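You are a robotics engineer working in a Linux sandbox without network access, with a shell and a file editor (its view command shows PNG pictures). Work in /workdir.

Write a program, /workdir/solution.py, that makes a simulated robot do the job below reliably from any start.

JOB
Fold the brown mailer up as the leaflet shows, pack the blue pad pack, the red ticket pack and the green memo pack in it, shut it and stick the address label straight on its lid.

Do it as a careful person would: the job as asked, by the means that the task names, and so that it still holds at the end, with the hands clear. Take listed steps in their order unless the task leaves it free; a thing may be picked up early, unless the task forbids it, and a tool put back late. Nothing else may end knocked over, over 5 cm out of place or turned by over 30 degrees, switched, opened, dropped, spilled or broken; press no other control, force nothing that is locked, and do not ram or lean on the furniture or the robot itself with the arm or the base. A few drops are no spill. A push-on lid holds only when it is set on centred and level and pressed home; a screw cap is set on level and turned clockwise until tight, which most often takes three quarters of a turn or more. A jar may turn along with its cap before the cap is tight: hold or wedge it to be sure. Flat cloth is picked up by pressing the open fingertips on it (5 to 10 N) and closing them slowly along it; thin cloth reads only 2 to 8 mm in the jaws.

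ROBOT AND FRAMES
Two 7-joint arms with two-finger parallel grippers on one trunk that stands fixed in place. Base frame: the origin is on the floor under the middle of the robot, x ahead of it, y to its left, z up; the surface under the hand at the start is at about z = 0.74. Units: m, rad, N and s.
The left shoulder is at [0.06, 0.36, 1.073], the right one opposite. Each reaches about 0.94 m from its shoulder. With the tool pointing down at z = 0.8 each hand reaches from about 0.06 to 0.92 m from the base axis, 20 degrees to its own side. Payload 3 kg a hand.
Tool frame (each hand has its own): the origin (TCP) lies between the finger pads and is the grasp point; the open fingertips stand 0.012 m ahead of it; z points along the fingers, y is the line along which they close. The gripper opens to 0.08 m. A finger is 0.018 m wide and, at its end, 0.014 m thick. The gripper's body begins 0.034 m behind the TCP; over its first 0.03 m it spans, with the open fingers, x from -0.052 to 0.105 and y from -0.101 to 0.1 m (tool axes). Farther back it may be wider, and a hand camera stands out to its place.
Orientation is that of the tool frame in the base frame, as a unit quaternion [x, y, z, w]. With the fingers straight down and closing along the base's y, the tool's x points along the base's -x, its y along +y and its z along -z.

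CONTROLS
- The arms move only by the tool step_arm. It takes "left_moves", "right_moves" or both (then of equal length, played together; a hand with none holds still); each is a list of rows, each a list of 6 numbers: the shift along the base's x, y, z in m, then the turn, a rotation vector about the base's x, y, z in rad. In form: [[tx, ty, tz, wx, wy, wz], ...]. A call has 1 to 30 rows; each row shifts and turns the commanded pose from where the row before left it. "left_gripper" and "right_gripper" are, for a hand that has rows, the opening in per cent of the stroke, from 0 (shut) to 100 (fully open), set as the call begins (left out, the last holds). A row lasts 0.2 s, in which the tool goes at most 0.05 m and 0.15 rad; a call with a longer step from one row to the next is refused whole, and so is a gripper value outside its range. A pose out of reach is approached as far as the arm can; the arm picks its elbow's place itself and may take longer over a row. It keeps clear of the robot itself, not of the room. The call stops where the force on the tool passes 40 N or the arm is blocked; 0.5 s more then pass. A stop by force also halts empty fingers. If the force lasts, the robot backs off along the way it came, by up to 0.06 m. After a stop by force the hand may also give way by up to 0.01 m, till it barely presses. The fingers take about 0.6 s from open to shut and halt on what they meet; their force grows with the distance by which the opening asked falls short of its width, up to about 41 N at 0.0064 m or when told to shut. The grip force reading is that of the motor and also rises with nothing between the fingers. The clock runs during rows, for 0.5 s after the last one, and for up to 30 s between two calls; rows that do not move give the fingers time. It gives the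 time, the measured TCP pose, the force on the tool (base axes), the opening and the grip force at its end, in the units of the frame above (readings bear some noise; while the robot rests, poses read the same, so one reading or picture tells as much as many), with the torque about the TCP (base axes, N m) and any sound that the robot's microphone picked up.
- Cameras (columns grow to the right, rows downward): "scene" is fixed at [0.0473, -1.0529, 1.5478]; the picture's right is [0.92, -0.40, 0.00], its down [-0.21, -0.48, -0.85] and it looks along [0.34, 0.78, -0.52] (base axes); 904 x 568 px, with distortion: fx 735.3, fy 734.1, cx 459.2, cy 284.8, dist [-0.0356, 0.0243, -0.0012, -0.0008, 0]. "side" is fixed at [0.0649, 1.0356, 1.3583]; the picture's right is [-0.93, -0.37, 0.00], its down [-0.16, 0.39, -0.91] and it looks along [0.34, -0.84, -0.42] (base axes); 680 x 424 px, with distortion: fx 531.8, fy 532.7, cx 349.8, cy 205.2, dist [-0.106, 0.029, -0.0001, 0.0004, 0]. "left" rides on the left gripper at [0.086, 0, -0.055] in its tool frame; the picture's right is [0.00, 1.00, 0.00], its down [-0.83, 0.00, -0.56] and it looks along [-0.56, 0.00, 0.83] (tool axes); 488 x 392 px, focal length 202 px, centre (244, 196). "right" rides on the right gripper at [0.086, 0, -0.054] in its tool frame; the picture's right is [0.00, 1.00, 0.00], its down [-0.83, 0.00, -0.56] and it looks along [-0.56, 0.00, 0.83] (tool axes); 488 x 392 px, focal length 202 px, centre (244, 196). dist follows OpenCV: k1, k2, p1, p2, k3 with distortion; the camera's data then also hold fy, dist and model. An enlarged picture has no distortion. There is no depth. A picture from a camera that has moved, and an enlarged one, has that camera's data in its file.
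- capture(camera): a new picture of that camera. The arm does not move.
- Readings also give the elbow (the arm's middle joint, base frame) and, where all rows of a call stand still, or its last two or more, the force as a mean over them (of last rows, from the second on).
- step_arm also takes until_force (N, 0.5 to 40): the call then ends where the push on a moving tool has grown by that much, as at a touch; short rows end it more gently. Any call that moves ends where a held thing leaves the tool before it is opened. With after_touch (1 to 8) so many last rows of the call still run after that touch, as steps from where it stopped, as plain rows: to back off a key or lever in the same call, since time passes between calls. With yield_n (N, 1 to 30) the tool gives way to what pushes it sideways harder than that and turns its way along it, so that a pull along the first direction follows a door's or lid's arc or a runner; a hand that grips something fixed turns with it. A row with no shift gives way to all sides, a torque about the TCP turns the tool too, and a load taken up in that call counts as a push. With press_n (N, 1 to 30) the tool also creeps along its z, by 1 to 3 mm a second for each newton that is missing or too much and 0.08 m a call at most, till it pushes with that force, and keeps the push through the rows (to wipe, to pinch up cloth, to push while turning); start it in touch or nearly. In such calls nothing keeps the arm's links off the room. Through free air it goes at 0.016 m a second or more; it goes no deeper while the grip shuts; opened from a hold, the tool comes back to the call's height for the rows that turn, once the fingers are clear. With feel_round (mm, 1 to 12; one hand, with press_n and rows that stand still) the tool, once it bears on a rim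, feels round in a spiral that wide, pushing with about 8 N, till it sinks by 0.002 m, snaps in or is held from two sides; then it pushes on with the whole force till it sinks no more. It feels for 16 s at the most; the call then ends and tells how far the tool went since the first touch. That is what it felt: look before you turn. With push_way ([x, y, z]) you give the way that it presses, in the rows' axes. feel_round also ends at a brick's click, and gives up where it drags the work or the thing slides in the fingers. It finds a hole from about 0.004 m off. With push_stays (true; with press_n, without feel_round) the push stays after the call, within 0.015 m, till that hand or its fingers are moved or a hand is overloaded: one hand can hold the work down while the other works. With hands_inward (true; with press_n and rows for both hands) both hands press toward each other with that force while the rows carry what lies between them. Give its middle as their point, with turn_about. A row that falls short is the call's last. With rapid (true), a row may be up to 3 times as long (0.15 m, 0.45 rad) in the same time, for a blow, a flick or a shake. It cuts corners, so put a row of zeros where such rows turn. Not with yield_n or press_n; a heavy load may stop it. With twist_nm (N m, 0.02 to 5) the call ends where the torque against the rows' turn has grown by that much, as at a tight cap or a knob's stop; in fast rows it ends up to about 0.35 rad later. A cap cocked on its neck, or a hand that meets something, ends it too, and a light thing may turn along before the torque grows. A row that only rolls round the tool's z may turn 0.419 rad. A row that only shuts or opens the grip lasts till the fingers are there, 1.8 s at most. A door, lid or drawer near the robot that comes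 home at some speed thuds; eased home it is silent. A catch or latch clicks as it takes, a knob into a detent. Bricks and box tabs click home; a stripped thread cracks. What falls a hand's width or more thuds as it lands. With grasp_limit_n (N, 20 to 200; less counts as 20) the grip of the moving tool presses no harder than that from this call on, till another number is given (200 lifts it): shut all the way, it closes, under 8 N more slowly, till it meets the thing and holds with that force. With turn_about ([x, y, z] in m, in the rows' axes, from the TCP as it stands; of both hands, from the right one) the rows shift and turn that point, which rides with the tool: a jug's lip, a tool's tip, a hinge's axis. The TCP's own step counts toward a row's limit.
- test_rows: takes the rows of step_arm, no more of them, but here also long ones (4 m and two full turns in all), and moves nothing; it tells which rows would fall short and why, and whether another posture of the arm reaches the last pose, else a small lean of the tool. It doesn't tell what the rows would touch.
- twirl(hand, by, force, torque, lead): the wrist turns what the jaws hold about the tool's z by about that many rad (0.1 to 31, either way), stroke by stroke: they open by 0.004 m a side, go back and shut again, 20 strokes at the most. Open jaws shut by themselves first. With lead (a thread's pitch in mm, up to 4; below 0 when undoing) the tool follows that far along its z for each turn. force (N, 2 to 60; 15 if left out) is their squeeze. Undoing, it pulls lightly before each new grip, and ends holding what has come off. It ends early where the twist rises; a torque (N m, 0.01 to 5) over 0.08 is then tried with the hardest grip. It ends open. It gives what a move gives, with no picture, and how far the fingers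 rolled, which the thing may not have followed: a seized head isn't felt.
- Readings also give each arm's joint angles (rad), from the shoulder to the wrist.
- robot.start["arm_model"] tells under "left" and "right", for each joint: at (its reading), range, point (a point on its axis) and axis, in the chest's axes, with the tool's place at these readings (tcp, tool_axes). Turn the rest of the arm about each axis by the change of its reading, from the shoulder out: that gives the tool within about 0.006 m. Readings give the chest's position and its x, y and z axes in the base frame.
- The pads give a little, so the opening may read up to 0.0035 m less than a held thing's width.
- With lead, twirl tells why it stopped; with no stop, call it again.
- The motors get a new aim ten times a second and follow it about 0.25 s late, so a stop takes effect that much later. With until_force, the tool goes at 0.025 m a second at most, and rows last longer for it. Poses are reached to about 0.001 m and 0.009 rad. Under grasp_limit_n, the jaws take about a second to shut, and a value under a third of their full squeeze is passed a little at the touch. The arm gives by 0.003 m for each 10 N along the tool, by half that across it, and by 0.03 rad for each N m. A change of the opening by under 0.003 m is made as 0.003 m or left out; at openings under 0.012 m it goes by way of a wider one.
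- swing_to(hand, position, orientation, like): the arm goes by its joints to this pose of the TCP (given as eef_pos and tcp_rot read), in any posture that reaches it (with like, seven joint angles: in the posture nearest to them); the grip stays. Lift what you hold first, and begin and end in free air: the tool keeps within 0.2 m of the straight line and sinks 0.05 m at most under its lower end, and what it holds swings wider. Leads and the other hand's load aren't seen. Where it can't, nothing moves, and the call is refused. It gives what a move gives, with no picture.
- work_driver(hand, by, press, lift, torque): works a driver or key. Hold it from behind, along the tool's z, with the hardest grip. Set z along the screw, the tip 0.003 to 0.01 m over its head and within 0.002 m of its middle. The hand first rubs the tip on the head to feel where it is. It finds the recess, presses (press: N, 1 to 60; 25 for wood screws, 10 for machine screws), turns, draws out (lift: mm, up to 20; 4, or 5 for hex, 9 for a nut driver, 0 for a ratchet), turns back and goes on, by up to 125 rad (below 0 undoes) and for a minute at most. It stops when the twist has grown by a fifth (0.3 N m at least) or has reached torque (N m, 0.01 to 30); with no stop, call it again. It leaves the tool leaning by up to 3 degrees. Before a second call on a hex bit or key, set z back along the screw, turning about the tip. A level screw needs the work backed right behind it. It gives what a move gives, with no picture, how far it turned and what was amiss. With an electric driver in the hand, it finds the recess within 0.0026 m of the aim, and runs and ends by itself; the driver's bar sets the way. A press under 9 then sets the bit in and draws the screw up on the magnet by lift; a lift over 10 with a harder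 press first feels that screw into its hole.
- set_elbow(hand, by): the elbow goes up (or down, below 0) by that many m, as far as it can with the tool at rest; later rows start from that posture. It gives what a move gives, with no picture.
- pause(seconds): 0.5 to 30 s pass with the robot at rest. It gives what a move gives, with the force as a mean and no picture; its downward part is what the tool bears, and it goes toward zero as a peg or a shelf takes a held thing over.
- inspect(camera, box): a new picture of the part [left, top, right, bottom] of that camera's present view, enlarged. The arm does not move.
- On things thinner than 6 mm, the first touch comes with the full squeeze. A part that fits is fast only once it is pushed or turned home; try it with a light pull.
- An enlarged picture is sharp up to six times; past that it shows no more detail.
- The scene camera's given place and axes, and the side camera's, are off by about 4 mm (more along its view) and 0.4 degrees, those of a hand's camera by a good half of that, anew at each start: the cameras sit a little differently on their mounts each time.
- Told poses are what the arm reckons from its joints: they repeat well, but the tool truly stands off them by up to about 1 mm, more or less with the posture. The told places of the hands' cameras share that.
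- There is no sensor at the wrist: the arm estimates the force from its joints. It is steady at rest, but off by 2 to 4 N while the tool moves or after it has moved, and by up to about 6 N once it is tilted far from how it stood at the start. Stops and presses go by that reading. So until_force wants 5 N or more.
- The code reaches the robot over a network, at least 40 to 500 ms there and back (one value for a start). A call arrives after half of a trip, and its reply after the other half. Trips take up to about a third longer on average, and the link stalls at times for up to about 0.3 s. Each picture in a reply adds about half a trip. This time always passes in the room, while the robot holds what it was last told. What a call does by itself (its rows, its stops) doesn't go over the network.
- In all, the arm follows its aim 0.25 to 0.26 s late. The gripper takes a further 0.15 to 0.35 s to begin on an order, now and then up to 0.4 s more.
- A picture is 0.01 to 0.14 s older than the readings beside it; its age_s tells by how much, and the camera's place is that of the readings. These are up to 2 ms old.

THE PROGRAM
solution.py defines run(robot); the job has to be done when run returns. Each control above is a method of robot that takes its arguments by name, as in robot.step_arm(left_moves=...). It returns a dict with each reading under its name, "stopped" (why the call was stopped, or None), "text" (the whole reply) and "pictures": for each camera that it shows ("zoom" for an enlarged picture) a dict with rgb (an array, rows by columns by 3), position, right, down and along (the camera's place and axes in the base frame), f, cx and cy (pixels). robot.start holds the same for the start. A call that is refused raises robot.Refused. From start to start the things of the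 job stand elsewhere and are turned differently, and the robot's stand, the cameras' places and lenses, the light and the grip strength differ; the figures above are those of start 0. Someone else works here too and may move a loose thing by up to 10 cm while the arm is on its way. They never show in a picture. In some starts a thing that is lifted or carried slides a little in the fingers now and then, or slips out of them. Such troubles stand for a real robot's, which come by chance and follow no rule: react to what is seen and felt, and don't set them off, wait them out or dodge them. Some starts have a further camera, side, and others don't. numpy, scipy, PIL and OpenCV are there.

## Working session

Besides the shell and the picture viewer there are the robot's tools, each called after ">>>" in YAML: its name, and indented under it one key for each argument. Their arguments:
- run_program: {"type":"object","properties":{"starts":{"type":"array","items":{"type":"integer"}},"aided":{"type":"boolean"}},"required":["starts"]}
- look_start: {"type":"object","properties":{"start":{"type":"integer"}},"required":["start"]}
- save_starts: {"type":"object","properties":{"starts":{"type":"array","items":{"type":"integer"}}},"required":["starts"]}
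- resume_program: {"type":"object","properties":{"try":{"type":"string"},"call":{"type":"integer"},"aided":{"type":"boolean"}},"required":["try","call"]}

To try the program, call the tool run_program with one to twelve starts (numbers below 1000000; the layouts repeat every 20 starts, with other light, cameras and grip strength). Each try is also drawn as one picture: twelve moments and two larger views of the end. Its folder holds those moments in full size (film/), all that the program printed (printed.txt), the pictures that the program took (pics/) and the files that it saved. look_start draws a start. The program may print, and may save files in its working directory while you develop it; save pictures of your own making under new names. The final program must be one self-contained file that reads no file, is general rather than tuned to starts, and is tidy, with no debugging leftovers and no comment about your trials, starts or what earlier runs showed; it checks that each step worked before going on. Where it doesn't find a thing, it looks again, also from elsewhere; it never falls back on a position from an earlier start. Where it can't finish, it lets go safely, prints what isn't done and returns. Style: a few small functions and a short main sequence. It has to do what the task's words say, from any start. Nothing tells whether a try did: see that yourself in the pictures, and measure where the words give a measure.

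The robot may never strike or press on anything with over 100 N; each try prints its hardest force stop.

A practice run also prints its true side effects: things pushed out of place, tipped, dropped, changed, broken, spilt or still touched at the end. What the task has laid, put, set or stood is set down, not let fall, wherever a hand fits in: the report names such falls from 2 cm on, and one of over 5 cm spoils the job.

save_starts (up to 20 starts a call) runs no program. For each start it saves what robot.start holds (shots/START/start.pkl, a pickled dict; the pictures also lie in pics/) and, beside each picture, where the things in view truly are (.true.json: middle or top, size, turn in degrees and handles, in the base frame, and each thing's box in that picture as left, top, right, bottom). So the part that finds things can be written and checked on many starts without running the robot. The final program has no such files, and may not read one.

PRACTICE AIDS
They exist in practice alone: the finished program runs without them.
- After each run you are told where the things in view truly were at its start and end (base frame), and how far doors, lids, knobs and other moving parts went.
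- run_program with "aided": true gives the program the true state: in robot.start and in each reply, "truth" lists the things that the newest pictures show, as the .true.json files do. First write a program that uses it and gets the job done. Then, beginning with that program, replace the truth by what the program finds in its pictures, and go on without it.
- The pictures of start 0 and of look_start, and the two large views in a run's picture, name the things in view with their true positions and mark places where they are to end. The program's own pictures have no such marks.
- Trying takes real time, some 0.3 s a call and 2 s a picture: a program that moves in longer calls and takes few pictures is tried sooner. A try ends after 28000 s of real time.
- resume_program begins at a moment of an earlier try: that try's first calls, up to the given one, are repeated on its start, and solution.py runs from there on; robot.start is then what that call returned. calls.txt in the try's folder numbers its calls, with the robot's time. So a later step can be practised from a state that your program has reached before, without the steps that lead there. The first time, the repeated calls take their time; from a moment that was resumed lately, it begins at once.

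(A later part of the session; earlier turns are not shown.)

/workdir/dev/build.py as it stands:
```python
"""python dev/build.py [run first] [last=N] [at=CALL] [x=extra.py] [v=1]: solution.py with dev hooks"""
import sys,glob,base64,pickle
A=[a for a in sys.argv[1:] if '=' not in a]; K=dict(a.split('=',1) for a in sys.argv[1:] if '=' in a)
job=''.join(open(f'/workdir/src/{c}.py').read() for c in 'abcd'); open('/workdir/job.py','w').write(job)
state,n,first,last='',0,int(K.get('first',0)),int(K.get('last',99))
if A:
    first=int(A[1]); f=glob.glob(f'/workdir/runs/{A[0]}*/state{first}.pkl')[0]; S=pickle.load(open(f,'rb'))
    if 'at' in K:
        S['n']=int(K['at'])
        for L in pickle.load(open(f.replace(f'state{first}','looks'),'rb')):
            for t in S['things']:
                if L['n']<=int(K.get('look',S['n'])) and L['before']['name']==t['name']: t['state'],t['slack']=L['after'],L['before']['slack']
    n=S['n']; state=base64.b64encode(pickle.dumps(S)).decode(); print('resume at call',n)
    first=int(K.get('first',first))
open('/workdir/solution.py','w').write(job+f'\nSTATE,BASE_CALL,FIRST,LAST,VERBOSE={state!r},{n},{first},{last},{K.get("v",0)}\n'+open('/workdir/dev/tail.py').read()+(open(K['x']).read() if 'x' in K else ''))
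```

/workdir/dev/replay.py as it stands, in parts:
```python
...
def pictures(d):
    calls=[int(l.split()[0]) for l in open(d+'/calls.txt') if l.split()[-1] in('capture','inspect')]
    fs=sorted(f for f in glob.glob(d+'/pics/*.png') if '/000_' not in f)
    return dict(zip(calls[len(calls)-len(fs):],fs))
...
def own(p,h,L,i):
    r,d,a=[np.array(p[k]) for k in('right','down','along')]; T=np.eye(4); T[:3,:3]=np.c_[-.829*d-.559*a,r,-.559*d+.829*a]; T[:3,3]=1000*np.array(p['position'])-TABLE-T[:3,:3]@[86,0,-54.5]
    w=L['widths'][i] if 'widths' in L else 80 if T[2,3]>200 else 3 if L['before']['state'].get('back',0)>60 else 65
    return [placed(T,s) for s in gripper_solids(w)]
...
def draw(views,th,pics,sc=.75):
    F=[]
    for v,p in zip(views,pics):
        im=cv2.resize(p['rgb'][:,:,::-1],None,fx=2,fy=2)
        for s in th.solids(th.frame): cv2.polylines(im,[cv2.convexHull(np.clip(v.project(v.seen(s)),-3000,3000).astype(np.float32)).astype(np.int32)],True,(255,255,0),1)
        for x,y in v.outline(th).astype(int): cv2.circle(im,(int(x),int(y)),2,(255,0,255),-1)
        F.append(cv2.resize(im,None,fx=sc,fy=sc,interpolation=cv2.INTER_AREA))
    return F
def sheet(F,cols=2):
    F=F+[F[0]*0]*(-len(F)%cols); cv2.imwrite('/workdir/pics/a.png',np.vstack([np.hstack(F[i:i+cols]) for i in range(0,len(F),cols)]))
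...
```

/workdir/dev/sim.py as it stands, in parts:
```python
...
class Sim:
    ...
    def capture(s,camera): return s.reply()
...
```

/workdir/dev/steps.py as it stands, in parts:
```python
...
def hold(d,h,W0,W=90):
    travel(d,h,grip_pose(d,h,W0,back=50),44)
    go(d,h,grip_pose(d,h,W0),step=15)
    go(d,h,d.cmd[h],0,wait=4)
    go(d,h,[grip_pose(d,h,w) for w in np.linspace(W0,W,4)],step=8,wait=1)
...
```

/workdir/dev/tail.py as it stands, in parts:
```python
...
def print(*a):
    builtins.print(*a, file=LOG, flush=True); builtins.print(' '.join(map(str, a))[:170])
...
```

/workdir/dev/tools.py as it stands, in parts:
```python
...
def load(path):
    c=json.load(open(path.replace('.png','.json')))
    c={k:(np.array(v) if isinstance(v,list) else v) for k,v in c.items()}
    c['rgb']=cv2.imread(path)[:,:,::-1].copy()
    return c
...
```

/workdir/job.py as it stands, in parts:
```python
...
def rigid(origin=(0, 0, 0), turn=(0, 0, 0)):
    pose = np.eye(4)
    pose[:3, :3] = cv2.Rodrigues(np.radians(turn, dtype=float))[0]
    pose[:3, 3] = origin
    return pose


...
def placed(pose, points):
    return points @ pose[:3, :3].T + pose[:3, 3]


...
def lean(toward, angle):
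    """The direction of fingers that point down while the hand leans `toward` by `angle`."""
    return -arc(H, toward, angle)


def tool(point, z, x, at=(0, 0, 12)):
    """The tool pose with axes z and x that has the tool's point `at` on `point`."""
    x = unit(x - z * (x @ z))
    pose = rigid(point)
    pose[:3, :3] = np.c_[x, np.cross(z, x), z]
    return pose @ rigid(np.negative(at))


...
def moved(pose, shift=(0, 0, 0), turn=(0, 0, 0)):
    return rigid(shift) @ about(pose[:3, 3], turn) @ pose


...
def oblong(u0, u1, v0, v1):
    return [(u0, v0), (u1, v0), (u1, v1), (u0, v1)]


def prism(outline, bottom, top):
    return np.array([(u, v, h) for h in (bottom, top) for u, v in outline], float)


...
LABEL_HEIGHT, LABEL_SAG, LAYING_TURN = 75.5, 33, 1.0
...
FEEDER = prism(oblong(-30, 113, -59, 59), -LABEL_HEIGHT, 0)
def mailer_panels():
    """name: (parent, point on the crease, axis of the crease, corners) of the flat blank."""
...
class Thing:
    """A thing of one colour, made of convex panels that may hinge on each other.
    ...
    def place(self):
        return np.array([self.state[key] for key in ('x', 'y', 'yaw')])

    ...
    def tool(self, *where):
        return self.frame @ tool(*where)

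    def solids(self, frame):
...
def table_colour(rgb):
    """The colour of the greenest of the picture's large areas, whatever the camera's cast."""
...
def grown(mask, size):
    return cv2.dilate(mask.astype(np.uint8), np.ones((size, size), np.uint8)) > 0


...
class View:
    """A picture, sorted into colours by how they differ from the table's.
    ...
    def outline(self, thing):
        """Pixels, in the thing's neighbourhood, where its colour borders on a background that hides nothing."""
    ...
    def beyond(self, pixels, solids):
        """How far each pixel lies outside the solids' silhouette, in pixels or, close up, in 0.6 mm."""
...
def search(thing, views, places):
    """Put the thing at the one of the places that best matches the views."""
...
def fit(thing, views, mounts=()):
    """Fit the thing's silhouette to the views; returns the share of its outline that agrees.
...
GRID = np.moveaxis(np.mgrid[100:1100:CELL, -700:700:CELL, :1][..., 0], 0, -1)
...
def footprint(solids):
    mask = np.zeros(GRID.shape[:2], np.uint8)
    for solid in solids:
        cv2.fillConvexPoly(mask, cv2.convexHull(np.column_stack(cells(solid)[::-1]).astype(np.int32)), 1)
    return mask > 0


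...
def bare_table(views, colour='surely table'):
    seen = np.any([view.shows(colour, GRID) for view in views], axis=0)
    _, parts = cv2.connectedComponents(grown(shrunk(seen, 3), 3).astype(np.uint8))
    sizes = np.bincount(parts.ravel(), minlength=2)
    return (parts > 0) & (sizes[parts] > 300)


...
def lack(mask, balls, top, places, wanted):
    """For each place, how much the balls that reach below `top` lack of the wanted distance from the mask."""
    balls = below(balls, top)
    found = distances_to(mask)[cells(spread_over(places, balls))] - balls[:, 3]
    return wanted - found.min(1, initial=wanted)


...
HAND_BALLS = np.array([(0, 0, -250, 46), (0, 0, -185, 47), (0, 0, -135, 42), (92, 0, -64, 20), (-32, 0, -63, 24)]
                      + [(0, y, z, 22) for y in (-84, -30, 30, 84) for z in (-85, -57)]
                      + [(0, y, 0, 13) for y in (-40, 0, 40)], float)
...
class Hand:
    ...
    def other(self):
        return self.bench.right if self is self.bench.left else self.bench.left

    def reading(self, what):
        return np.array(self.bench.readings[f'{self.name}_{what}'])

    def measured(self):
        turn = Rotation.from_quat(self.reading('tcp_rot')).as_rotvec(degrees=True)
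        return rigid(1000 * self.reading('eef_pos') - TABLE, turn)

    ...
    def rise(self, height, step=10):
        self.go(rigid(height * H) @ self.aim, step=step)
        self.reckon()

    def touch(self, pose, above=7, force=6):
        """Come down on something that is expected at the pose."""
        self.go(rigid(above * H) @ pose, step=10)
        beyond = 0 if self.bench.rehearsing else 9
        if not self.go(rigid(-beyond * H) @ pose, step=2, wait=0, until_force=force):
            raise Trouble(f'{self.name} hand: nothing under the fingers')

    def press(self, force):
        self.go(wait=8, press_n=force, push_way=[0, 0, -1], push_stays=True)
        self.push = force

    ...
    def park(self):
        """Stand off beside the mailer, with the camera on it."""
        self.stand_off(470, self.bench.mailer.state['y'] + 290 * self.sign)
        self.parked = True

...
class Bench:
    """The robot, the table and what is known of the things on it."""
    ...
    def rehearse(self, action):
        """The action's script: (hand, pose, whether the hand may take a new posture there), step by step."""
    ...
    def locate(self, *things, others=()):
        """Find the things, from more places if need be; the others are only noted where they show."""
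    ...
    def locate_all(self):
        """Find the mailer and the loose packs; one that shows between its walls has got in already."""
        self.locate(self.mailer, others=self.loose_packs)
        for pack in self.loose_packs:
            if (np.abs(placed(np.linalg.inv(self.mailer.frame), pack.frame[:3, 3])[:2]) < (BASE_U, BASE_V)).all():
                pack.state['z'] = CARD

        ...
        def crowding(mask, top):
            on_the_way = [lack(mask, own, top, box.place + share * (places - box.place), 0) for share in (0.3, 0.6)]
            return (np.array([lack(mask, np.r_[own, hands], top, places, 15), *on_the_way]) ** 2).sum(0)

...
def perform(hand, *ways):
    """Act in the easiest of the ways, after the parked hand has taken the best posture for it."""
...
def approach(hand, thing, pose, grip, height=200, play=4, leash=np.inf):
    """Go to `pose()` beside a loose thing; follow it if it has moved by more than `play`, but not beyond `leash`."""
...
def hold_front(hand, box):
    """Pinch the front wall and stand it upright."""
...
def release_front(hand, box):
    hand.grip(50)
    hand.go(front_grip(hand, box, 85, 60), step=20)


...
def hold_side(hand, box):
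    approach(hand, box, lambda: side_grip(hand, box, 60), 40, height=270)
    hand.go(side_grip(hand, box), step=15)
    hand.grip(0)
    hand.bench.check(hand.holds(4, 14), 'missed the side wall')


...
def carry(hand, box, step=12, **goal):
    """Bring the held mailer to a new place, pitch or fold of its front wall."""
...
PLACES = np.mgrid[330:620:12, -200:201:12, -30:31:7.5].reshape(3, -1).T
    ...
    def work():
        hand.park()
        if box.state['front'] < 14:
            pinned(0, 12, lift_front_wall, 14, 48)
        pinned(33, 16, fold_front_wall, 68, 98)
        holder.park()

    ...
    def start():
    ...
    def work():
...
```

```bash
cd /workdir && export OMP_NUM_THREADS=1 OPENBLAS_NUM_THREADS=1 && nproc && ls shots/10 shots/10/pics && ls runs | wc -l && cat > dev/calib.py <<'EOF'
"""python dev/calib.py [pattern]: the survey's fit against the truth"""
import sys,glob,json; sys.path[:0]=['/workdir','/workdir/dev']
from replay import *
from multiprocessing import Pool
def truth(n):
    for f in glob.glob(f'/workdir/shots/{n%20}/pics/*.true.json'):
        T=json.load(open(f)); T=T if isinstance(T,list) else T.get('things',T)
        for t in T:
            if t['name']=='brown mailer': return np.array([1000*t['centre'][0],1000*t['centre'][1],t['yaw']+90])
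def survey(d):
    P=pictures(d); C=sorted(P); mounts={'right':np.zeros(6),'left':np.zeros(6)}; tc={}
    def view(c,w=80):
        p=load(P[c]); h='left' if 'left' in P[c] else 'right'; tc.setdefault(h,table_colour(p['rgb']))
        return View(p,tc[h],mounts[h],own(p,h,{'widths':[w]},0))
    vs=[view(c) for c in C[:6]]
    box=Thing('brown mailer','brown',mailer_panels()); box.slack['pitch']=.5
    table=footprint([GRID[bare_table(vs[:2])]]); search(box,vs[:2],GRID[::2,::2][table[::2,::2]]); fit(box,vs[:2]); raw=box.place
    q=fit(box,vs,list(mounts.values()))
    return box,vs,mounts,q,raw,[load(P[c]) for c in C[:6]]
def one(d):
    box,vs,mounts,q,raw,_=survey(d); t=truth(int(d.split('start')[1]))
    return f"{d[-12:]} q{q:.2f} err{box.place-t} raw{raw-t} p{box.state['pitch']:.1f} R{mounts['right']} L{mounts['left']}"
if __name__=='__main__':
    D=[d for d in sorted(glob.glob('/workdir/runs/'+(sys.argv[1:] or ['1[01][0-9]'])[0]+'_start*')) if len(glob.glob(d+'/pics/*.png'))>60]
    with Pool(4) as p:
        for l in p.imap(one,D): print(l,flush=True)
EOF
time python dev/calib.py
```

```text
1
shots/10:
pics
start.pkl

shots/10/pics:
000_left.json
000_left.png
000_left.true.json
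000_right.json
000_right.png
000_right.true.json
000_scene.json
000_scene.png
000_scene.true.json
000_side.json
000_side.png
000_side.true.json
210
102_start120 q0.97 err[1.1 1.4 0.4] raw[2.6 2.2 0. ] p0.0 R[-1.1  1.5  0.5  0.1  0.1 -0. ] L[ 0.9 -2.9 -4.4 -0.   0.   0.1]
102_start121 q0.98 err[-1.6  0.3  0.7] raw[-2.   2.8  0.3] p0.0 R[ 2.6 -0.9  3.5 -0.1 -0.1 -0.2] L[-1.9  0.2 -3.   0.1 -0.  -0.4]
102_start122 q0.99 err[0.1 0.  0.1] raw[-1.1  1.3  0.3] p0.1 R[-1.1  1.1  5.4  0.1  0.1 -0. ] L[-1.2  2.4  0.6  0.  -0.1  0. ]
102_start123 q0.99 err[-0.6 -0.4 -0.5] raw[ 0.7 -1.1 -0.6] p0.2 R[ 0.6  0.5 -4.7  0.1  0.2 -0. ] L[-1.9 -1.9  3.1  0.2 -0.  -0.2]
102_start124 q0.98 err[-0.8  1.   0.1] raw[-0.4  2.2  0.1] p0.0 R[-0.2  1.7 -1.8 -0.  -0.1 -0.1] L[-2.8  1.   4.1  0.1 -0.2  0. ]
102_start125 q0.99 err[0.1 1.2 0.2] raw[0.9 4.1 0.5] p-0.0 R[-0.1 -0.   2.8  0.1  0.3 -0.5] L[-4.5 -0.1  0.9 -0.2 -0.  -0.2]
102_start126 q0.99 err[ 0.4 -0.9 -0.3] raw[-0.4 -0.2 -0.1] p0.0 R[-0.9 -1.3 -2.2 -0.1 -0.1  0.5] L[-1.  -1.4 -6.5 -0.  -0.2  0.1]
102_start127 q0.98 err[-1.8  0.   0.4] raw[-0.5 -1.2  0.3] p0.0 R[ 0.8 -1.1  1.8  0.   0.1 -0.2] L[-0.1 -0.2  1.9  0.1 -0.  -0.2]
102_start128 q0.98 err[ 0.2 -1.3 -0.3] raw[-0.8 -1.4  0.1] p0.0 R[-0.7 -0.9 -0.3 -0.2 -0.   0.4] L[-0.9  2.6  2.4  0.2  0.1  0.3]
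102_start129 q0.97 err[ 0.3 -1.2  0.1] raw[-0.9 -3.  -0.1] p0.1 R[-0.9  2.   2.4 -0.2  0.6 -0.1] L[-1.1  1.7  2.6  0.1  0.2 -0.1]
102_start130 q0.97 err[-0.   0.3 -0.1] raw[ 4.8  0.7 -0.1] p0.0 R[-0.4 -2.2  5.   0.3  0.2  0.2] L[ 0.3 -4.8 -2.1  0.1 -0.1 -0.1]
102_start135 q0.99 err[ 0.2  0.6 -0.2] raw[ 1.7  3.2 -0.1] p0.2 R[-1.4  2.5 -1.5  0.2 -0.1  0.2] L[-2.1  1.   4.2  0.3 -0.3  0.2]
106_start131 q0.99 err[ 0.3 -1.  -0.6] raw[ 2.4 -1.4 -0.4] p0.0 R[-0.8 -1.6  1.3  0.2  0.1  0.2] L[-0.8  3.1  1.1  0.4  0.2  0.1]
106_start132 q1.00 err[-0.5 -1.5 -0.2] raw[-0.8 -1.  -0.2] p0.1 R[-2.   0.2  5.8  0.  -0.  -0.1] L[-1.7  0.7  2.5  0.1 -0.  -0.2]
106_start133 q0.98 err[-0.5  1.4 -0.2] raw[ 2.8  2.4 -0.2] p0.1 R[-0.6 -1.6  0.4  0.3  0.1 -0.2] L[ 0.1 -1.9 -2.4  0.2 -0.1 -0.2]
106_start134 q0.99 err[-0.6 -0.2 -0.1] raw[-1.5 -0.5  0. ] p0.1 R[ 4.5 -0.7  0.4 -0.  -0.3  0.1] L[-0.   1.7  1.4 -0.1 -0.1  0.1]
106_start136 q0.98 err[-1.5  1.5 -0.1] raw[-1.7  0.1 -0.3] p0.0 R[-0.3  0.   2.1 -0.1  0.1 -0.3] L[ 0.5 -2.2  2.3 -0.4  0.2 -0.2]
106_start137 q0.98 err[ 0.1 -0.5  0.1] raw[0.8 0.5 0.4] p0.1 R[ 1.1  0.3  2.7  0.1 -0.2  0.2] L[ 0.2 -0.9  0.8 -0.2 -0.2  0.3]
106_start138 q0.99 err[-0.8 -1.4  0.5] raw[ 1.   0.3 -0.1] p0.1 R[-1.6 -2.   4.4 -0.1  0.3 -0.4] L[-0.6 -0.   1.9  0.1 -0.2 -0.3]
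106_start139 q0.98 err[-0.3 -0.8 -0.6] raw[ 1.1 -1.7 -0.7] p-0.0 R[ 0.1 -0.1  0.1  0.2  0.2 -0.1] L[-0.2 -2.4  0.2 -0.2 -0.  -0.3]
106_start140 q0.98 err[ 0.5 -1.1  0.3] raw[-3.6 -4.9  0.2] p0.0 R[ 2.9  3.   1.1 -0.2  0.2 -0.1] L[ 1.2  1.2 -0.1 -0.1 -0.2 -0.1]
106_start147 q0.98 err[-0.8  1.4  0.4] raw[0.1 3.3 0.2] p0.0 R[-2.9  0.6  3.1  0.1  0.2 -0.4] L[-0.5 -0.8 -0.6  0.2 -0.2 -0.4]
106_start148 q0.98 err[-0.9 -0.4  0. ] raw[-1.4  0.1 -0.1] p0.1 R[-1.4  1.6  3.6 -0.  -0.2 -0.1] L[ 0.   0.2 -0.3  0.2  0.2 -0.1]
106_start150 q0.98 err[-1.3 -0.9  0.1] raw[-0.5 -0.8  0.1] p0.1 R[ 1.3 -0.3  8.2 -0.1  0.2  0.1] L[-2.6 -0.9 -1.8  0.2  0.2 -0.2]
109_start141 q0.98 err[-1.5  0.8  0.5] raw[0.2 1.5 0.3] p0.1 R[-0.1  0.   2.5  0.2 -0.2 -0.3] L[-1.  -2.4 -0.3  0.   0.1 -0.2]
109_start142 q0.99 err[-0.5  0.2  0.2] raw[-1.5  1.7  0.2] p0.1 R[ 0.2  1.1 -1.3  0.1 -0.2  0.1] L[-2.7 -0.8 -2.2 -0.1  0.2 -0.2]
109_start143 q0.98 err[-0.6  0.1 -0.4] raw[-1.1 -2.2 -0.6] p0.2 R[ 1.3  2.  -0.9 -0.   0.2 -0.2] L[-0.3  0.7  2.   0.3  0.  -0.1]
109_start144 q0.98 err[-0.4  0.4  0.1] raw[-1.6  2.2 -0. ] p0.1 R[ 1.1  3.   1.2 -0.1 -0.1  0. ] L[-0.9 -1.  -0.7 -0.  -0.2  0.2]
109_start145 q0.98 err[-0.5 -0.8 -0.2] raw[-2.6  3.4 -0.3] p0.3 R[-1.3  1.   0.1 -0.2 -0.4  0.5] L[-0.8  2.2  3.4  0.1 -0.4  0.4]
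109_start153 q0.98 err[-0.1  0.7 -0.1] raw[-0.8 -1.2 -0.4] p0.0 R[ 0.8  2.  -0.6 -0.   0.1 -0.2] L[ 2.  -1.2  3.  -0.  -0.2 -0.1]
109_start154 q0.98 err[ 0.1 -0.5 -0.3] raw[-0.7 -0.3  0. ] p0.1 R[ 0.8 -1.5  1.7 -0.2 -0.2  0.5] L[ 1.4  0.1 -2.2 -0.  -0.   0.1]
109_start157 q0.98 err[0.7 0.5 0.3] raw[ 1.2 -2.3  0.3] p0.0 R[3.2 1.4 0.9 0.2 0.1 0. ] L[ 0.8 -2.2  2.8  0.  -0.1  0. ]
109_start160 q0.99 err[-0.  -0.6  0.4] raw[-0.   1.7  0.1] p0.0 R[-2.2  2.   1.3  0.2  0.2 -0.4] L[-0.7  1.2 -3.5  0.2 -0.2 -0. ]
109_start167 q0.98 err[-1.2 -1.3 -0. ] raw[ 0.9 -3.2  0.1] p-0.0 R[ 0.8 -1.9 -4.2  0.2 -0.   0.1] L[ 2.2 -0.5  2.9  0.2  0.2  0.2]
109_start168 q0.97 err[-1.1 -0.4 -0. ] raw[ 1.8 -1.4 -0. ] p0.2 R[ 1.8 -2.3  1.   0.   0.  -0.1] L[ 0.1  1.1  3.   0.2 -0.3 -0.1]
109_start170 q0.97 err[0.4 1.1 0.3] raw[ 3.1 -0.1  0.1] p0.1 R[ 0.2  1.9  1.3  0.3  0.2 -0.3] L[-1.5 -1.4  0.3  0.2  0.2 -0.1]
113_start166 q0.99 err[ 0.1  0.2 -0.1] raw[ 0.1  0.7 -0.4] p0.0 R[ 1.2  0.9  4.  -0.1 -0.2 -0.1] L[ 1.4 -1.1  3.8  0.   0.1  0. ]
113_start169 q0.98 err[-0.8 -0.4  0. ] raw[-0.6 -1.2  0.9] p0.1 R[-1.1  0.7 -2.5 -0.2 -0.2  0.1] L[-1.1 -1.2  5.6  0.1  0.3  0.2]
113_start171 q0.98 err[-0.5  1.   0.2] raw[ 1.  -2.4 -0.4] p-0.1 R[-0.5  0.6 -1.8  0.1  0.3 -0.7] L[-0.6 -2.7 -2.5 -0.1  0.5 -0.4]
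113_start172 q0.99 err[ 0.4 -2.  -0.4] raw[ 1.6 -3.1 -0.2] p-0.1 R[ 2.2 -1.8  2.  -0.  -0.3  0.1] L[0.6 0.6 8.8 0.2 0.1 0.1]
113_start174 q0.99 err[ 0.9  0.9 -0.3] raw[-0.3  1.5 -0.1] p0.1 R[ 0.3 -0.6  1.7 -0.2 -0.1  0.3] L[ 1.5 -0.1 -4.8 -0.1 -0.1  0.6]
113_start175 q0.98 err[ 0.4  0.5 -0.2] raw[-1.   1.4 -0. ] p-0.0 R[ 2.5  1.2  3.3  0.1 -0.3  0.1] L[-0.   1.1  2.3 -0.2 -0.2  0.2]
113_start176 q0.98 err[-1.6  0.8 -0. ] raw[-0.3  0.5 -0.1] p-0.0 R[ 1.1 -2.1 -2.6 -0.2 -0.1 -0.1] L[-1.5 -2.5  1.6 -0.1  0.1 -0.1]
113_start177 q0.98 err[ 0.4 -0.1  0.2] raw[-0.4  1.1  0.4] p0.1 R[-0.9  0.7  2.  -0.1  0.1  0.2] L[-1.9  1.2  5.2  0.2 -0.4  0.1]
113_start178 q0.99 err[ 0.4 -0.4  0.2] raw[ 0.5 -0.4  0.4] p0.1 R[ 1.9 -0.3 -1.5  0.1 -0.1  0.2] L[-1.8  0.3  4.2 -0.  -0.2  0.1]
113_start179 q0.98 err[-0.6 -1.8 -0.6] raw[ 0.  -3.  -0.5] p0.1 R[ 0.4 -1.2  0.9  0.   0.2  0.2] L[-0.2 -0.6 -2.6  0.1  0.1  0. ]
113_start180 q0.98 err[ 0.4 -1.6  0.2] raw[ 1.  -4.6 -0. ] p0.1 R[ 0.8 -1.7  0.2 -0.3  0.3  0. ] L[-1.5 -1.9 -5.4  0.4 -0.   0.3]
113_start188 q0.98 err[-0.6 -0.3  0.2] raw[ 1.8 -0.6 -0.2] p0.1 R[-0.4 -1.1  1.3 -0.   0.2 -0.3] L[-1.5 -3.9  0.9  0.3  0.1 -0.4]
114_start181 q0.98 err[-2.1  1.1  0.7] raw[ 1.6 -0.7  0.3] p0.1 R[ 1.7 -1.1 -0.1  0.1  0.1 -0.5] L[-3.  -3.3  1.7  0.3  0.3 -0.3]
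114_start182 q0.99 err[-0.7  1.8  0.4] raw[ 0.6 -0.2  0.2] p0.0 R[ 1.8  1.3  0.9  0.   0.  -0.4] L[-3.1 -2.4  4.6 -0.   0.2 -0. ]
114_start183 q0.98 err[-0.6 -0.7 -0.6] raw[-0.8  0.4 -0.2] p0.2 R[ 0.1  1.6  1.5  0.2 -0.   0.3] L[-0.6 -0.4 -0.6 -0.2 -0.2  0.3]
114_start184 q0.98 err[-0.9 -0.1  0.2] raw[-0.6 -0.3 -0. ] p0.1 R[ 2.2  1.5 -2.6  0.1  0.2 -0.5] L[-1.1  1.2  1.2  0.2 -0.1 -0. ]
114_start185 q0.99 err[-0.7 -0.6  0.2] raw[ 1.3 -0.7 -0.6] p-0.0 R[-0.5  1.5 -0.5  0.1  0.1  0. ] L[ 1.3 -2.7  2.5  0.3  0.1 -0.2]
114_start186 q0.98 err[0.4 0.6 0.1] raw[3.2 3.4 0.3] p0.0 R[-4.  -2.3 -0.2  0.2 -0.1 -0.3] L[-0.6  0.6  1.1  0.1 -0.2 -0.2]
114_start187 q0.98 err[-0.7 -0.8  0. ] raw[-0.6 -1.1 -0.2] p0.1 R[ 0.7  1.2 -1.  -0.1 -0.   0.1] L[ 0.9 -0.4  0.1  0.  -0.1  0.4]
114_start189 q0.98 err[-1.1  1.1  0.4] raw[-1.4 -0.   0.2] p0.1 R[-0.7  0.7  5.4 -0.   0.2 -0.1] L[ 0.1 -0.2  1.9 -0.1  0.2 -0.1]
114_start190 q0.96 err[-1.6 -2.6  0.1] raw[ 2.  -1.6  0.5] p0.2 R[-0.1 -6.4  2.9 -0.4 -0.1  0.4] L[-1.  -0.9 -0.1  0.1  0.2  0.2]
114_start193 q0.98 err[-0.4  0.4 -0.2] raw[ 1.   0.7 -0.4] p0.0 R[ 1.7  0.5 -1.8  0.2  0.  -0.2] L[-0.8 -0.5  1.   0.2 -0.2 -0.1]
114_start200 q0.98 err[ 0.  -0.7  0.5] raw[0.2 0.2 0.5] p0.0 R[-1.3 -2.4  3.6 -0.1 -0.  -0.2] L[-0.5  0.6 -2.2  0.   0.2 -0.2]
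114_start208 q0.99 err[ 1. -1. -0.] raw[-0.7 -1.7 -0.1] p0.0 R[-0.5  0.4  0.3 -0.3  0.2  0. ] L[-2.2 -2.5  3.5 -0.1 -0.  -0.2]
real	1m58.639s
user	3m49.956s
sys	0m1.322s
```

```bash
cd /workdir && export OMP_NUM_THREADS=1 OPENBLAS_NUM_THREADS=1 && cat > /tmp/t.py <<'EOF'
import sys; sys.path[:0]=['/workdir','/workdir/dev']
from calib import *
box,vs,mounts,q,raw,pics=survey('/workdir/runs/114_start190')
for v in vs:
    px=v.outline(box); e=v.beyond(px,box.solids(box.frame)); print(len(px),np.percentile(e,[5,25,50,75,95]))
F=draw(vs,box,pics,.75); sheet([F[i] for i in (0,2,3,4)],2)
EOF
python /tmp/t.py
```

```text
688 [-3.2 -0.   0.6  1.2  2.5]
481 [-2.  -0.5 -0.   0.4  1. ]
599 [-2.3 -0.4  0.1  0.3  0.9]
500 [-1.  -0.3  0.3  0.7  1.4]
618 [-2.8 -0.5  0.   0.5  1. ]
552 [ -1.1  -0.2   0.2   0.7 137.1]
```

View /workdir/pics/a.png

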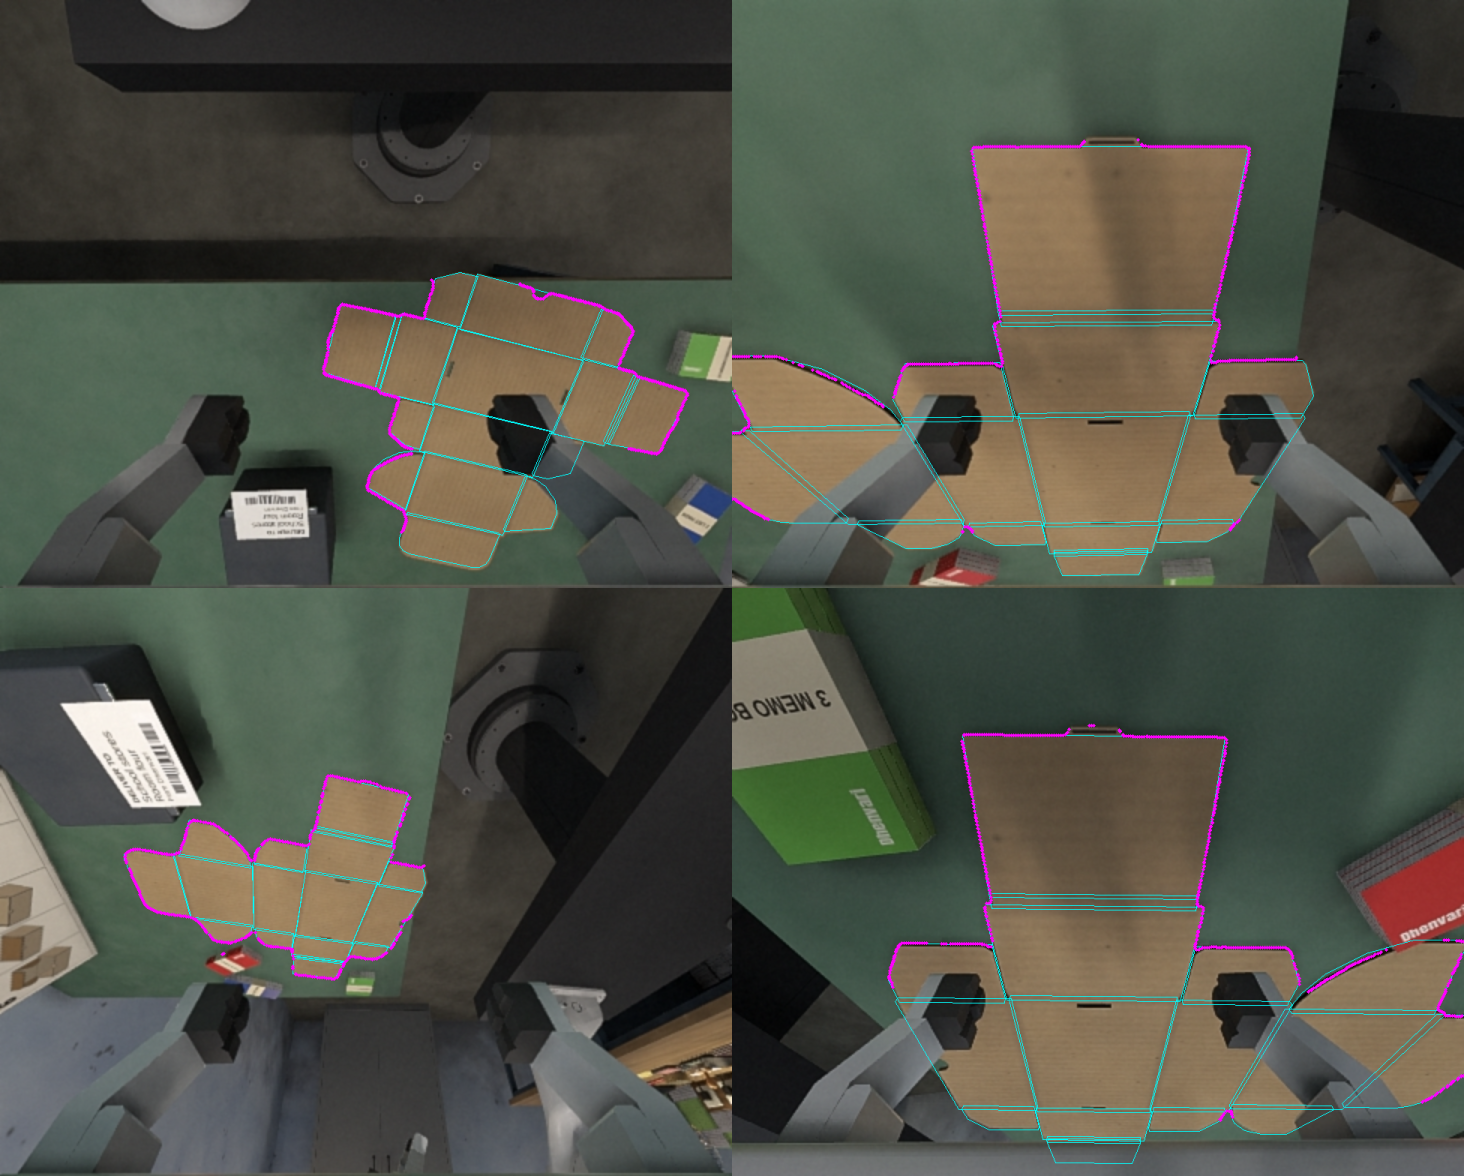

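```bash
cd /workdir && export OMP_NUM_THREADS=1 OPENBLAS_NUM_THREADS=1 && cat > dev/e.py <<'EOF'
def tip(bench, hand, tag):
    spy = bench.robot; spy.capture(camera='left'); m = spy.truth['brown mailer']
    frame = rigid((1000 * m['centre'][0], 1000 * m['centre'][1], 0), (m['yaw'] + 90) * H)
    p = np.linalg.inv(frame) @ hand.measured() @ [-9, 0, 12, 1]
    print(tag, 'true', np.array([*frame[:2, 3], m['yaw'] + 90]), 'tip', p[:3], 'F', hand.reading('force'))
def SETUP(bench):
    bench.claimed = footprint([])
    for h in bench.hands: h.parked = True
    box, hand, holder = bench.mailer, bench.left, bench.right
    bench.locate(box)
    def pose(v=80):
        return box.tool(-8 * U + v * holder.out + (77.7 + .78 * (80 - v)) * H, lean(holder.out, 38), holder.out, (-9, 0, 12))
    approach(holder, box, lambda: moved(pose(), box.frame[:3, :3] @ (30 * holder.out + 12 * H)), 0)
    for v in (68, 70, 72, 74, 76, 78):
        holder.touch(pose(v)); tip(bench, holder, f'touch {v}')
        holder.press(22); tip(bench, holder, 'press')
        holder.rise(12)
EOF
python dev/build.py 114_start190 9 last=9 x=dev/e.py
cat > /tmp/t.py <<'EOF'
import sys; sys.path[:0]=['/workdir','/workdir/dev']
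from replay import *
class R: pass
def bench_of(f):
    S=pickle.load(open(f,'rb')); r=R(); r.start=dict(S['start'])
    for h in('left','right'): r.start[h+'_tcp_rot']=[0,1,0,0]; r.start[h+'_eef_pos']=[.5,0,1]
    b=Bench(r)
    for t,d in zip((b.mailer,b.label,*b.packs),S['things']): t.state.update(d['state']); t.slack,t.fresh=d['slack'],d['fresh']
    for h,d in zip(b.hands,S['hands']): vars(h).update(d)
    for k,m in S['maps'].items(): setattr(b,k,np.unpackbits(m)[:GRID[...,0].size].reshape(GRID.shape[:2])>0)
    return b
def room(b,act):
    s=b.rehearse(act); poses=np.linalg.inv(b.mailer.frame)@[p for _,p,_ in s]
    balls=np.concatenate([np.c_[placed(p,HAND_BALLS[:,:3]),HAND_BALLS[:,3]] for p in poses])
    return 99-lack(footprint([placed(b.label.frame,FEEDER)]),balls,LABEL_HEIGHT+12,b.mailer.place[None],99)[0]
if __name__=='__main__':
  for d in sorted(glob.glob('/workdir/runs/1[01][0-9]_start*')):
    if not glob.glob(d+'/state8.pkl') or not glob.glob(d+'/state3.pkl'): continue
    o=d[-12:]
    for st,hold in((3,hold_front),(4,hold_front),(7,hold_side)):
        b=bench_of(f'{d}/state{st}.pkl'); o+=f' {room(b,lambda:hold(b.right,b.mailer)):4.0f}'
    print(o,b.mailer.place)
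  b=bench_of('/workdir/runs/109_start141/state7.pkl'); b.mailer.state.update(x=558,y=-31,yaw=23); print(room(b,lambda:hold_side(b.right,b.mailer)),b.label.place)
EOF
cp /tmp/t.py dev/room.py; python dev/room.py
```

```text
resume at call 432
102_start120   99   99   99 [534.5  -6.8   7.9]
102_start121   99   99   13 [572.1   3.8  15.6]
102_start122   99   99   99 [483.7   2.1   7.8]
102_start123   99   99   54 [522.   -9.4  16. ]
102_start124   99   99   99 [474.1 -43.4   0.2]
102_start125   99   99   99 [438.3 -45.3  -6.9]
102_start126   99   99   99 [485.  -57.4  -7.1]
102_start128   99   99   77 [519.7 -33.6   8.1]
102_start129   99   99   99 [495.2 -34.1  -7.8]
102_start130   99   99   99 [484.2 -44.5   0.4]
102_start135   99   99   99 [507.7  -7.4   8. ]
106_start131   99   99   99 [507.8 -57.6   7.5]
106_start132   99   99   99 [497.1 -44.9   0.7]
106_start133   99   99   99 [511.3   6.2   8.5]
106_start136   99   99   99 [438.1  15.4 -14.2]
106_start137   99   99   99 [518.6  -9.4   7.3]
106_start138   99   99   73 [522.   -8.5  15.9]
106_start139   99   99   99 [462.1 -55.8   0.5]
106_start140   99   99   99 [535.   -8.    8.2]
106_start147   99   99   99 [522.8  -7.    8.7]
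106_start148   99   99   82 [533.7 -31.4   8.5]
106_start150   99   99   99 [484.9 -46.8   0.5]
109_start141   99   99   13 [573.2   5.   15.5]
109_start142   99   99   99 [484.8 -45.2   1.8]
109_start143   99   56   44 [544.7 -21.9  15.3]
109_start144   99   99   99 [484.7 -79.6   0.2]
109_start145   99   99   99 [433.5 -44.6  -8.1]
109_start153   99   99   99 [511.    4.4   8.1]
109_start154   99   99   99 [462.7  15.6 -15. ]
109_start157   99   99   99 [522.   -7.9   8.1]
109_start160   99   99   92 [520.7 -45.4  15.9]
109_start167   99   99   99 [508.3  -8.9   7.7]
109_start168   99   99   77 [506.9 -32.3   7.7]
109_start170   99   99   99 [486.4 -42.5   1. ]
113_start166   99   99   99 [487.2 -55.5  -7.2]
113_start169   99   99   99 [497.5 -33.6  -6.6]
113_start171   99   99   99 [510.9 -43.6   8.5]
113_start172   99   99   99 [494.6 -46.4   0.1]
113_start174   99   99   99 [460.6  16.4 -15.3]
113_start175   99   99   99 [497.  -19.7   7.6]
113_start176   99   99   99 [438.2  14.3 -14.2]
113_start177   99   99   99 [519.1  -8.3   7.6]
113_start178   99   99   72 [521.4  -9.3  15.5]
113_start179   99   99   99 [461.7 -56.1   0.1]
113_start180   99   99   99 [521.7 -10.    7.9]
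113_start188   99   99   77 [521.4 -33.    8.2]
-23.984498977661133 [ 500.2 -229.1   15.1]
```

>>> resume_program:
  try: "114_start190"
  call: 432
  aided: true

```text
start 190: the program ran to its end; ended at 1185 s after 41 calls; force stops 0; side effects: none; picture: runs/116_start190/film.png
truly, at the start (base frame, m): brown mailer middle [0.527, -0.008, 0.741], turned -105.0 degrees; blue pad pack middle [0.729, 0.252, 0.748], turned 151.0 degrees; brown mailer inside top [0.531, -0.009, 0.743], turned -105.0 degrees; red ticket pack middle [0.733, 0.136, 0.748], turned 30.0 degrees; green memo pack middle [0.49, 0.24, 0.748], turned 83.0 degrees; address label middle [0.643, -0.294, 0.816], turned -89.0 degrees; brown mailer right back ear middle [0.583, -0.13, 0.741], turned to 0.0 degrees (shut 90.0, open 0.0); brown mailer left inner wall middle [0.577, 0.181, 0.741], turned to -0.0 degrees (shut 90.0, open 0.0); brown mailer right lid wing middle [0.667, -0.147, 0.741], turned to 0.0 degrees (shut 90.0, open 0.0); brown mailer right outer wall middle [0.496, -0.123, 0.741], turned to -0.0 degrees (shut 90.0, open 0.0); brown mailer right wall top middle [0.486, -0.161, 0.741], turned to -0.0 degrees (shut 90.0, open 0.0); label feeder middle [0.696, -0.293, 0.777], turned -89.0 degrees; brown mailer right inner wall middle [0.477, -0.198, 0.741], turned to -0.0 degrees (shut 90.0, open 0.0); brown mailer left wall top middle [0.567, 0.144, 0.741], turned to -0.0 degrees (shut 90.0, open 0.0); brown mailer back wall middle [0.611, -0.031, 0.741], turned to -0.0 degrees (shut 90.0, open 0.0); brown mailer lid middle [0.693, -0.053, 0.741], turned to -0.0 degrees (shut 90.0, open 0.0)
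truly, at the end (base frame, m): brown mailer middle [0.486, -0.026, 0.741], turned -90.0 degrees; green memo pack middle [0.487, -0.025, 0.783], turned 89.0 degrees; address label middle [0.643, -0.294, 0.816], turned -89.0 degrees; brown mailer right wall top middle [0.486, -0.106, 0.813], turned to 86.4 degrees (shut 90.0, open 0.0); brown mailer right outer wall middle [0.486, -0.109, 0.777], turned to 89.6 degrees (shut 90.0, open 0.0); brown mailer right inner wall middle [0.486, -0.102, 0.778], turned to 93.0 degrees (shut 90.0, open 0.0); brown mailer right lid wing middle [0.565, -0.098, 0.861], turned to 91.5 degrees (shut 90.0, open 0.0); brown mailer front wall middle [0.434, -0.026, 0.777], turned to 89.4 degrees (shut 90.0, open 0.0); brown mailer back wall middle [0.538, -0.026, 0.777], turned to 89.3 degrees (shut 90.0, open 0.0); brown mailer lid middle [0.581, -0.026, 0.839], turned to -56.8 degrees (shut 90.0, open 0.0); brown mailer left wall top middle [0.487, 0.054, 0.813], turned to 88.3 degrees (shut 90.0, open 0.0); brown mailer left outer wall middle [0.487, 0.058, 0.777], turned to 89.6 degrees (shut 90.0, open 0.0); brown mailer tuck flap middle [0.621, -0.027, 0.898], turned to 59.4 degrees (shut 90.0, open 0.0); brown mailer left lid wing middle [0.566, 0.048, 0.861], turned to 85.1 degrees (shut 90.0, open 0.0); label feeder middle [0.696, -0.293, 0.777], turned -89.0 degrees
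truly, parts that move: brown mailer right back ear turns from 90 (shut) to 0 (open) degrees: 0 at the start, 0 to 0 on the way, 0 at the end; brown mailer left inner wall turns from 90 (shut) to 0 (open) degrees: -0 at the start, -0 to 91.1 on the way, 91.1 at the end; brown mailer right lid wing turns from 90 (shut) to 0 (open) degrees: 0 at the start, 0 to 91.5 on the way, 91.5 at the end; brown mailer right outer wall turns from 90 (shut) to 0 (open) degrees: -0 at the start, -0 to 89.8 on the way, 89.6 at the end; brown mailer right wall top turns from 90 (shut) to 0 (open) degrees: -0 at the start, -0 to 86.5 on the way, 86.4 at the end; brown mailer right inner wall turns from 90 (shut) to 0 (open) degrees: -0 at the start, -0 to 93 on the way, 93 at the end; brown mailer left wall top turns from 90 (shut) to 0 (open) degrees: -0 at the start, -0 to 88.3 on the way, 88.3 at the end; brown mailer back wall turns from 90 (shut) to 0 (open) degrees: -0 at the start, -0 to 89.3 on the way, 89.3 at the end
touch 68 true [486. -26.   0.] tip [-12.  -71.3  82.6] F [ 1.9 -1.6  2. ]
press true [486. -26.   0.] tip [-11.6 -71.2  82.2] F [ 0.  -1.1 19.8]
touch 70 true [486. -26.   0.] tip [-12.1 -72.4  81.6] F [ 1.5 -0.7  1.8]
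press true [486. -26.   0.] tip [-12.1 -72.6  80.6] F [-0.8 -0.7 22.2]
touch 72 true [486. -26.   0.] tip [-12.1 -75.3  79.3] F [ 0.1 -0.5  1. ]
press true [486. -26.   0.] tip [-12.  -75.   78.8] F [-2.3 -0.9 21.4]
touch 74 true [486. -26.   0.] tip [-12.1 -77.1  77.7] F [ 0.8 -1.7  1.7]
press true [486. -26.   0.] tip [-12.3 -77.1  77.1] F [-2.1 -1.8 22.1]
touch 76 true [486. -26.   0.] tip [-12.5 -79.2  76.4] F [0.5 0.  1.8]
press true [486. -26.   0.] tip [-12.5 -79.4  75.7] F [-1.9 -0.8 22. ]
touch 78 true [486. -26.   0.] tip [-12.2 -81.3  74.5] F [ 0.2 -1.6  2.3]
press true [486. -26.   0.] tip [-12.1 -80.8  73.9] F [-2.8 -2.8 22.1]
END #473 1185s cpu 1
```

```bash
cd /workdir && export OMP_NUM_THREADS=1 OPENBLAS_NUM_THREADS=1 && cp -r src /tmp/src_114 && cp job.py /tmp/job_114.py && cat > /tmp/ed.py <<'EOF'
import sys; sys.path.insert(0,'dev'); from sub import sub
sub('c', "box.tool(-8 * U + 80 * hand.out + 77.7 * H,", "box.tool(-8 * U + 77.5 * hand.out + 77.7 * H,")
sub('b', '''def gripper_solids(opening):''', '''def hand_balls(poses):
    """The balls (x, y, z, radius) that fill a hand at all of the poses."""
    return np.concatenate([np.c_[placed(pose, HAND_BALLS[:, :3]), HAND_BALLS[:, 3]] for pose in poses])


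def gripper_solids(opening):''')
sub('c', '''    def best_place(self''', '''    def under_feeder(self):
        return footprint([placed(self.label.frame, FEEDER)])

    def meets_feeder(self, action):
        hands = hand_balls([pose for _, pose, _ in self.rehearse(action)])
        return lack(self.under_feeder(), hands, FEEDER_TOP, np.zeros((1, 3)), 6).any()

    def best_place(self''')
sub('c', "hands += [np.c_[placed(pose, HAND_BALLS[:, :3]), HAND_BALLS[:, 3]] for pose in poses]", "hands.append(hand_balls(poses))")
sub('c', "crowding(footprint([placed(self.label.frame, FEEDER)]), LABEL_HEIGHT + 12)", "crowding(self.under_feeder(), FEEDER_TOP)")
sub('c', "grown(footprint([placed(self.label.frame, FEEDER)]), 15)", "grown(self.under_feeder(), 15)")
sub('a', "FEEDER = prism(oblong(-30, 113, -59, 59), -LABEL_HEIGHT, 0)\n", "FEEDER = prism(oblong(-30, 113, -59, 59), -LABEL_HEIGHT, 0)\nFEEDER_TOP = LABEL_HEIGHT + 12\n")
sub('d', '''    """Take hold of the mailer, slide it to where there is room for the work, and do that."""
    bench, box = holder.bench, holder.bench.mailer
    bench.locate_all()
    place = bench.best_place(lambda: (hold(holder, box), work()), liked, PLACES, **needs)

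    def action():
        hold(holder, box)
        carry(holder, box, **place)
        holder.other.park()
        bench.locate(box)
        work()

    perform(holder, action)
''', '''    """Take hold of the mailer, slide it to where there is room for the work, and do that.

    If the feeder is in the holder's way, the other hand brings the mailer there first.
    """
    bench, box, helper = holder.bench, holder.bench.mailer, holder.other
    bench.locate_all()
    place = bench.best_place(lambda: (hold(holder, box), work()), liked, PLACES, **needs)

    def bring():
        hold_front(helper, box)
        carry(helper, box, **place)
        release_front(helper, box)
        helper.park()
        bench.locate(box)

    def action():
        hold(holder, box)
        carry(holder, box, **place)
        helper.park()
        bench.locate(box)
        work()

    if bench.meets_feeder(lambda: hold(holder, box)):
        perform(helper, bring)
    perform(holder, action)
''')
EOF
python /tmp/ed.py && python dev/build.py >/dev/null && grep -n "^def lack" -A6 src/a.py && cat > dev/e.py <<'EOF'
def SETUP(bench):
    bench.claimed = footprint([])
    for h in bench.hands: h.parked = True
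EOF
python dev/rebuild.py 114_start181 109_start141 7 330 560,-32,23 "look=(331,80),(332,80)"; python dev/build.py 114_start181 7 x=dev/e.py
```

```text
463:def lack(mask, balls, top, places, wanted):
464-    """For each place, how much the balls that reach below `top` lack of the wanted distance from the mask."""
465-    balls = below(balls, top)
466-    found = distances_to(mask)[cells(spread_over(places, balls))] - balls[:, 3]
467-    return wanted - found.min(1, initial=wanted)
468-
469-
0.9776536312849162 [405.9  -9.9   2.7] {'right': array([ 1.7, -1.1, -0.1,  0.1,  0.1, -0.5]), 'left': array([-3. , -3.3,  1.7,  0.3,  0.3, -0.3])}
label [ 500.3 -228.5   15.4] {'x': np.float64(500.19069175828184), 'y': np.float64(-229.14358708648507), 'z': 75.5, 'yaw': np.float64(15.080951923229158), 'pitch': 0.0, 'slope': 0.0}
((331, 80), (332, 80)) [558.5 -28.9  22.6] 0.9803921568627451 {'lid': -1, 'tuck': 7, 'front': 88, 'back': 90, 'left wing': 0, 'right wing': 92} {'x': 10, 'y': 10, 'yaw': 5, 'pitch': 0.5, 'front': 3, 'back': 3, 'lid': 3, 'tuck': 4}
resume at call 330
```

>>> resume_program:
  try: "114_start181"
  call: 330

```text
start 181: the simulator could not run this start; take another
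```

```bash
cd /workdir && export OMP_NUM_THREADS=1 OPENBLAS_NUM_THREADS=1 && ls runs | tail -4; python dev/build.py 114_start190 9 x=dev/e.py
```

```text
114_start208
115_start190
116_start190
117_start181
resume at call 432
```

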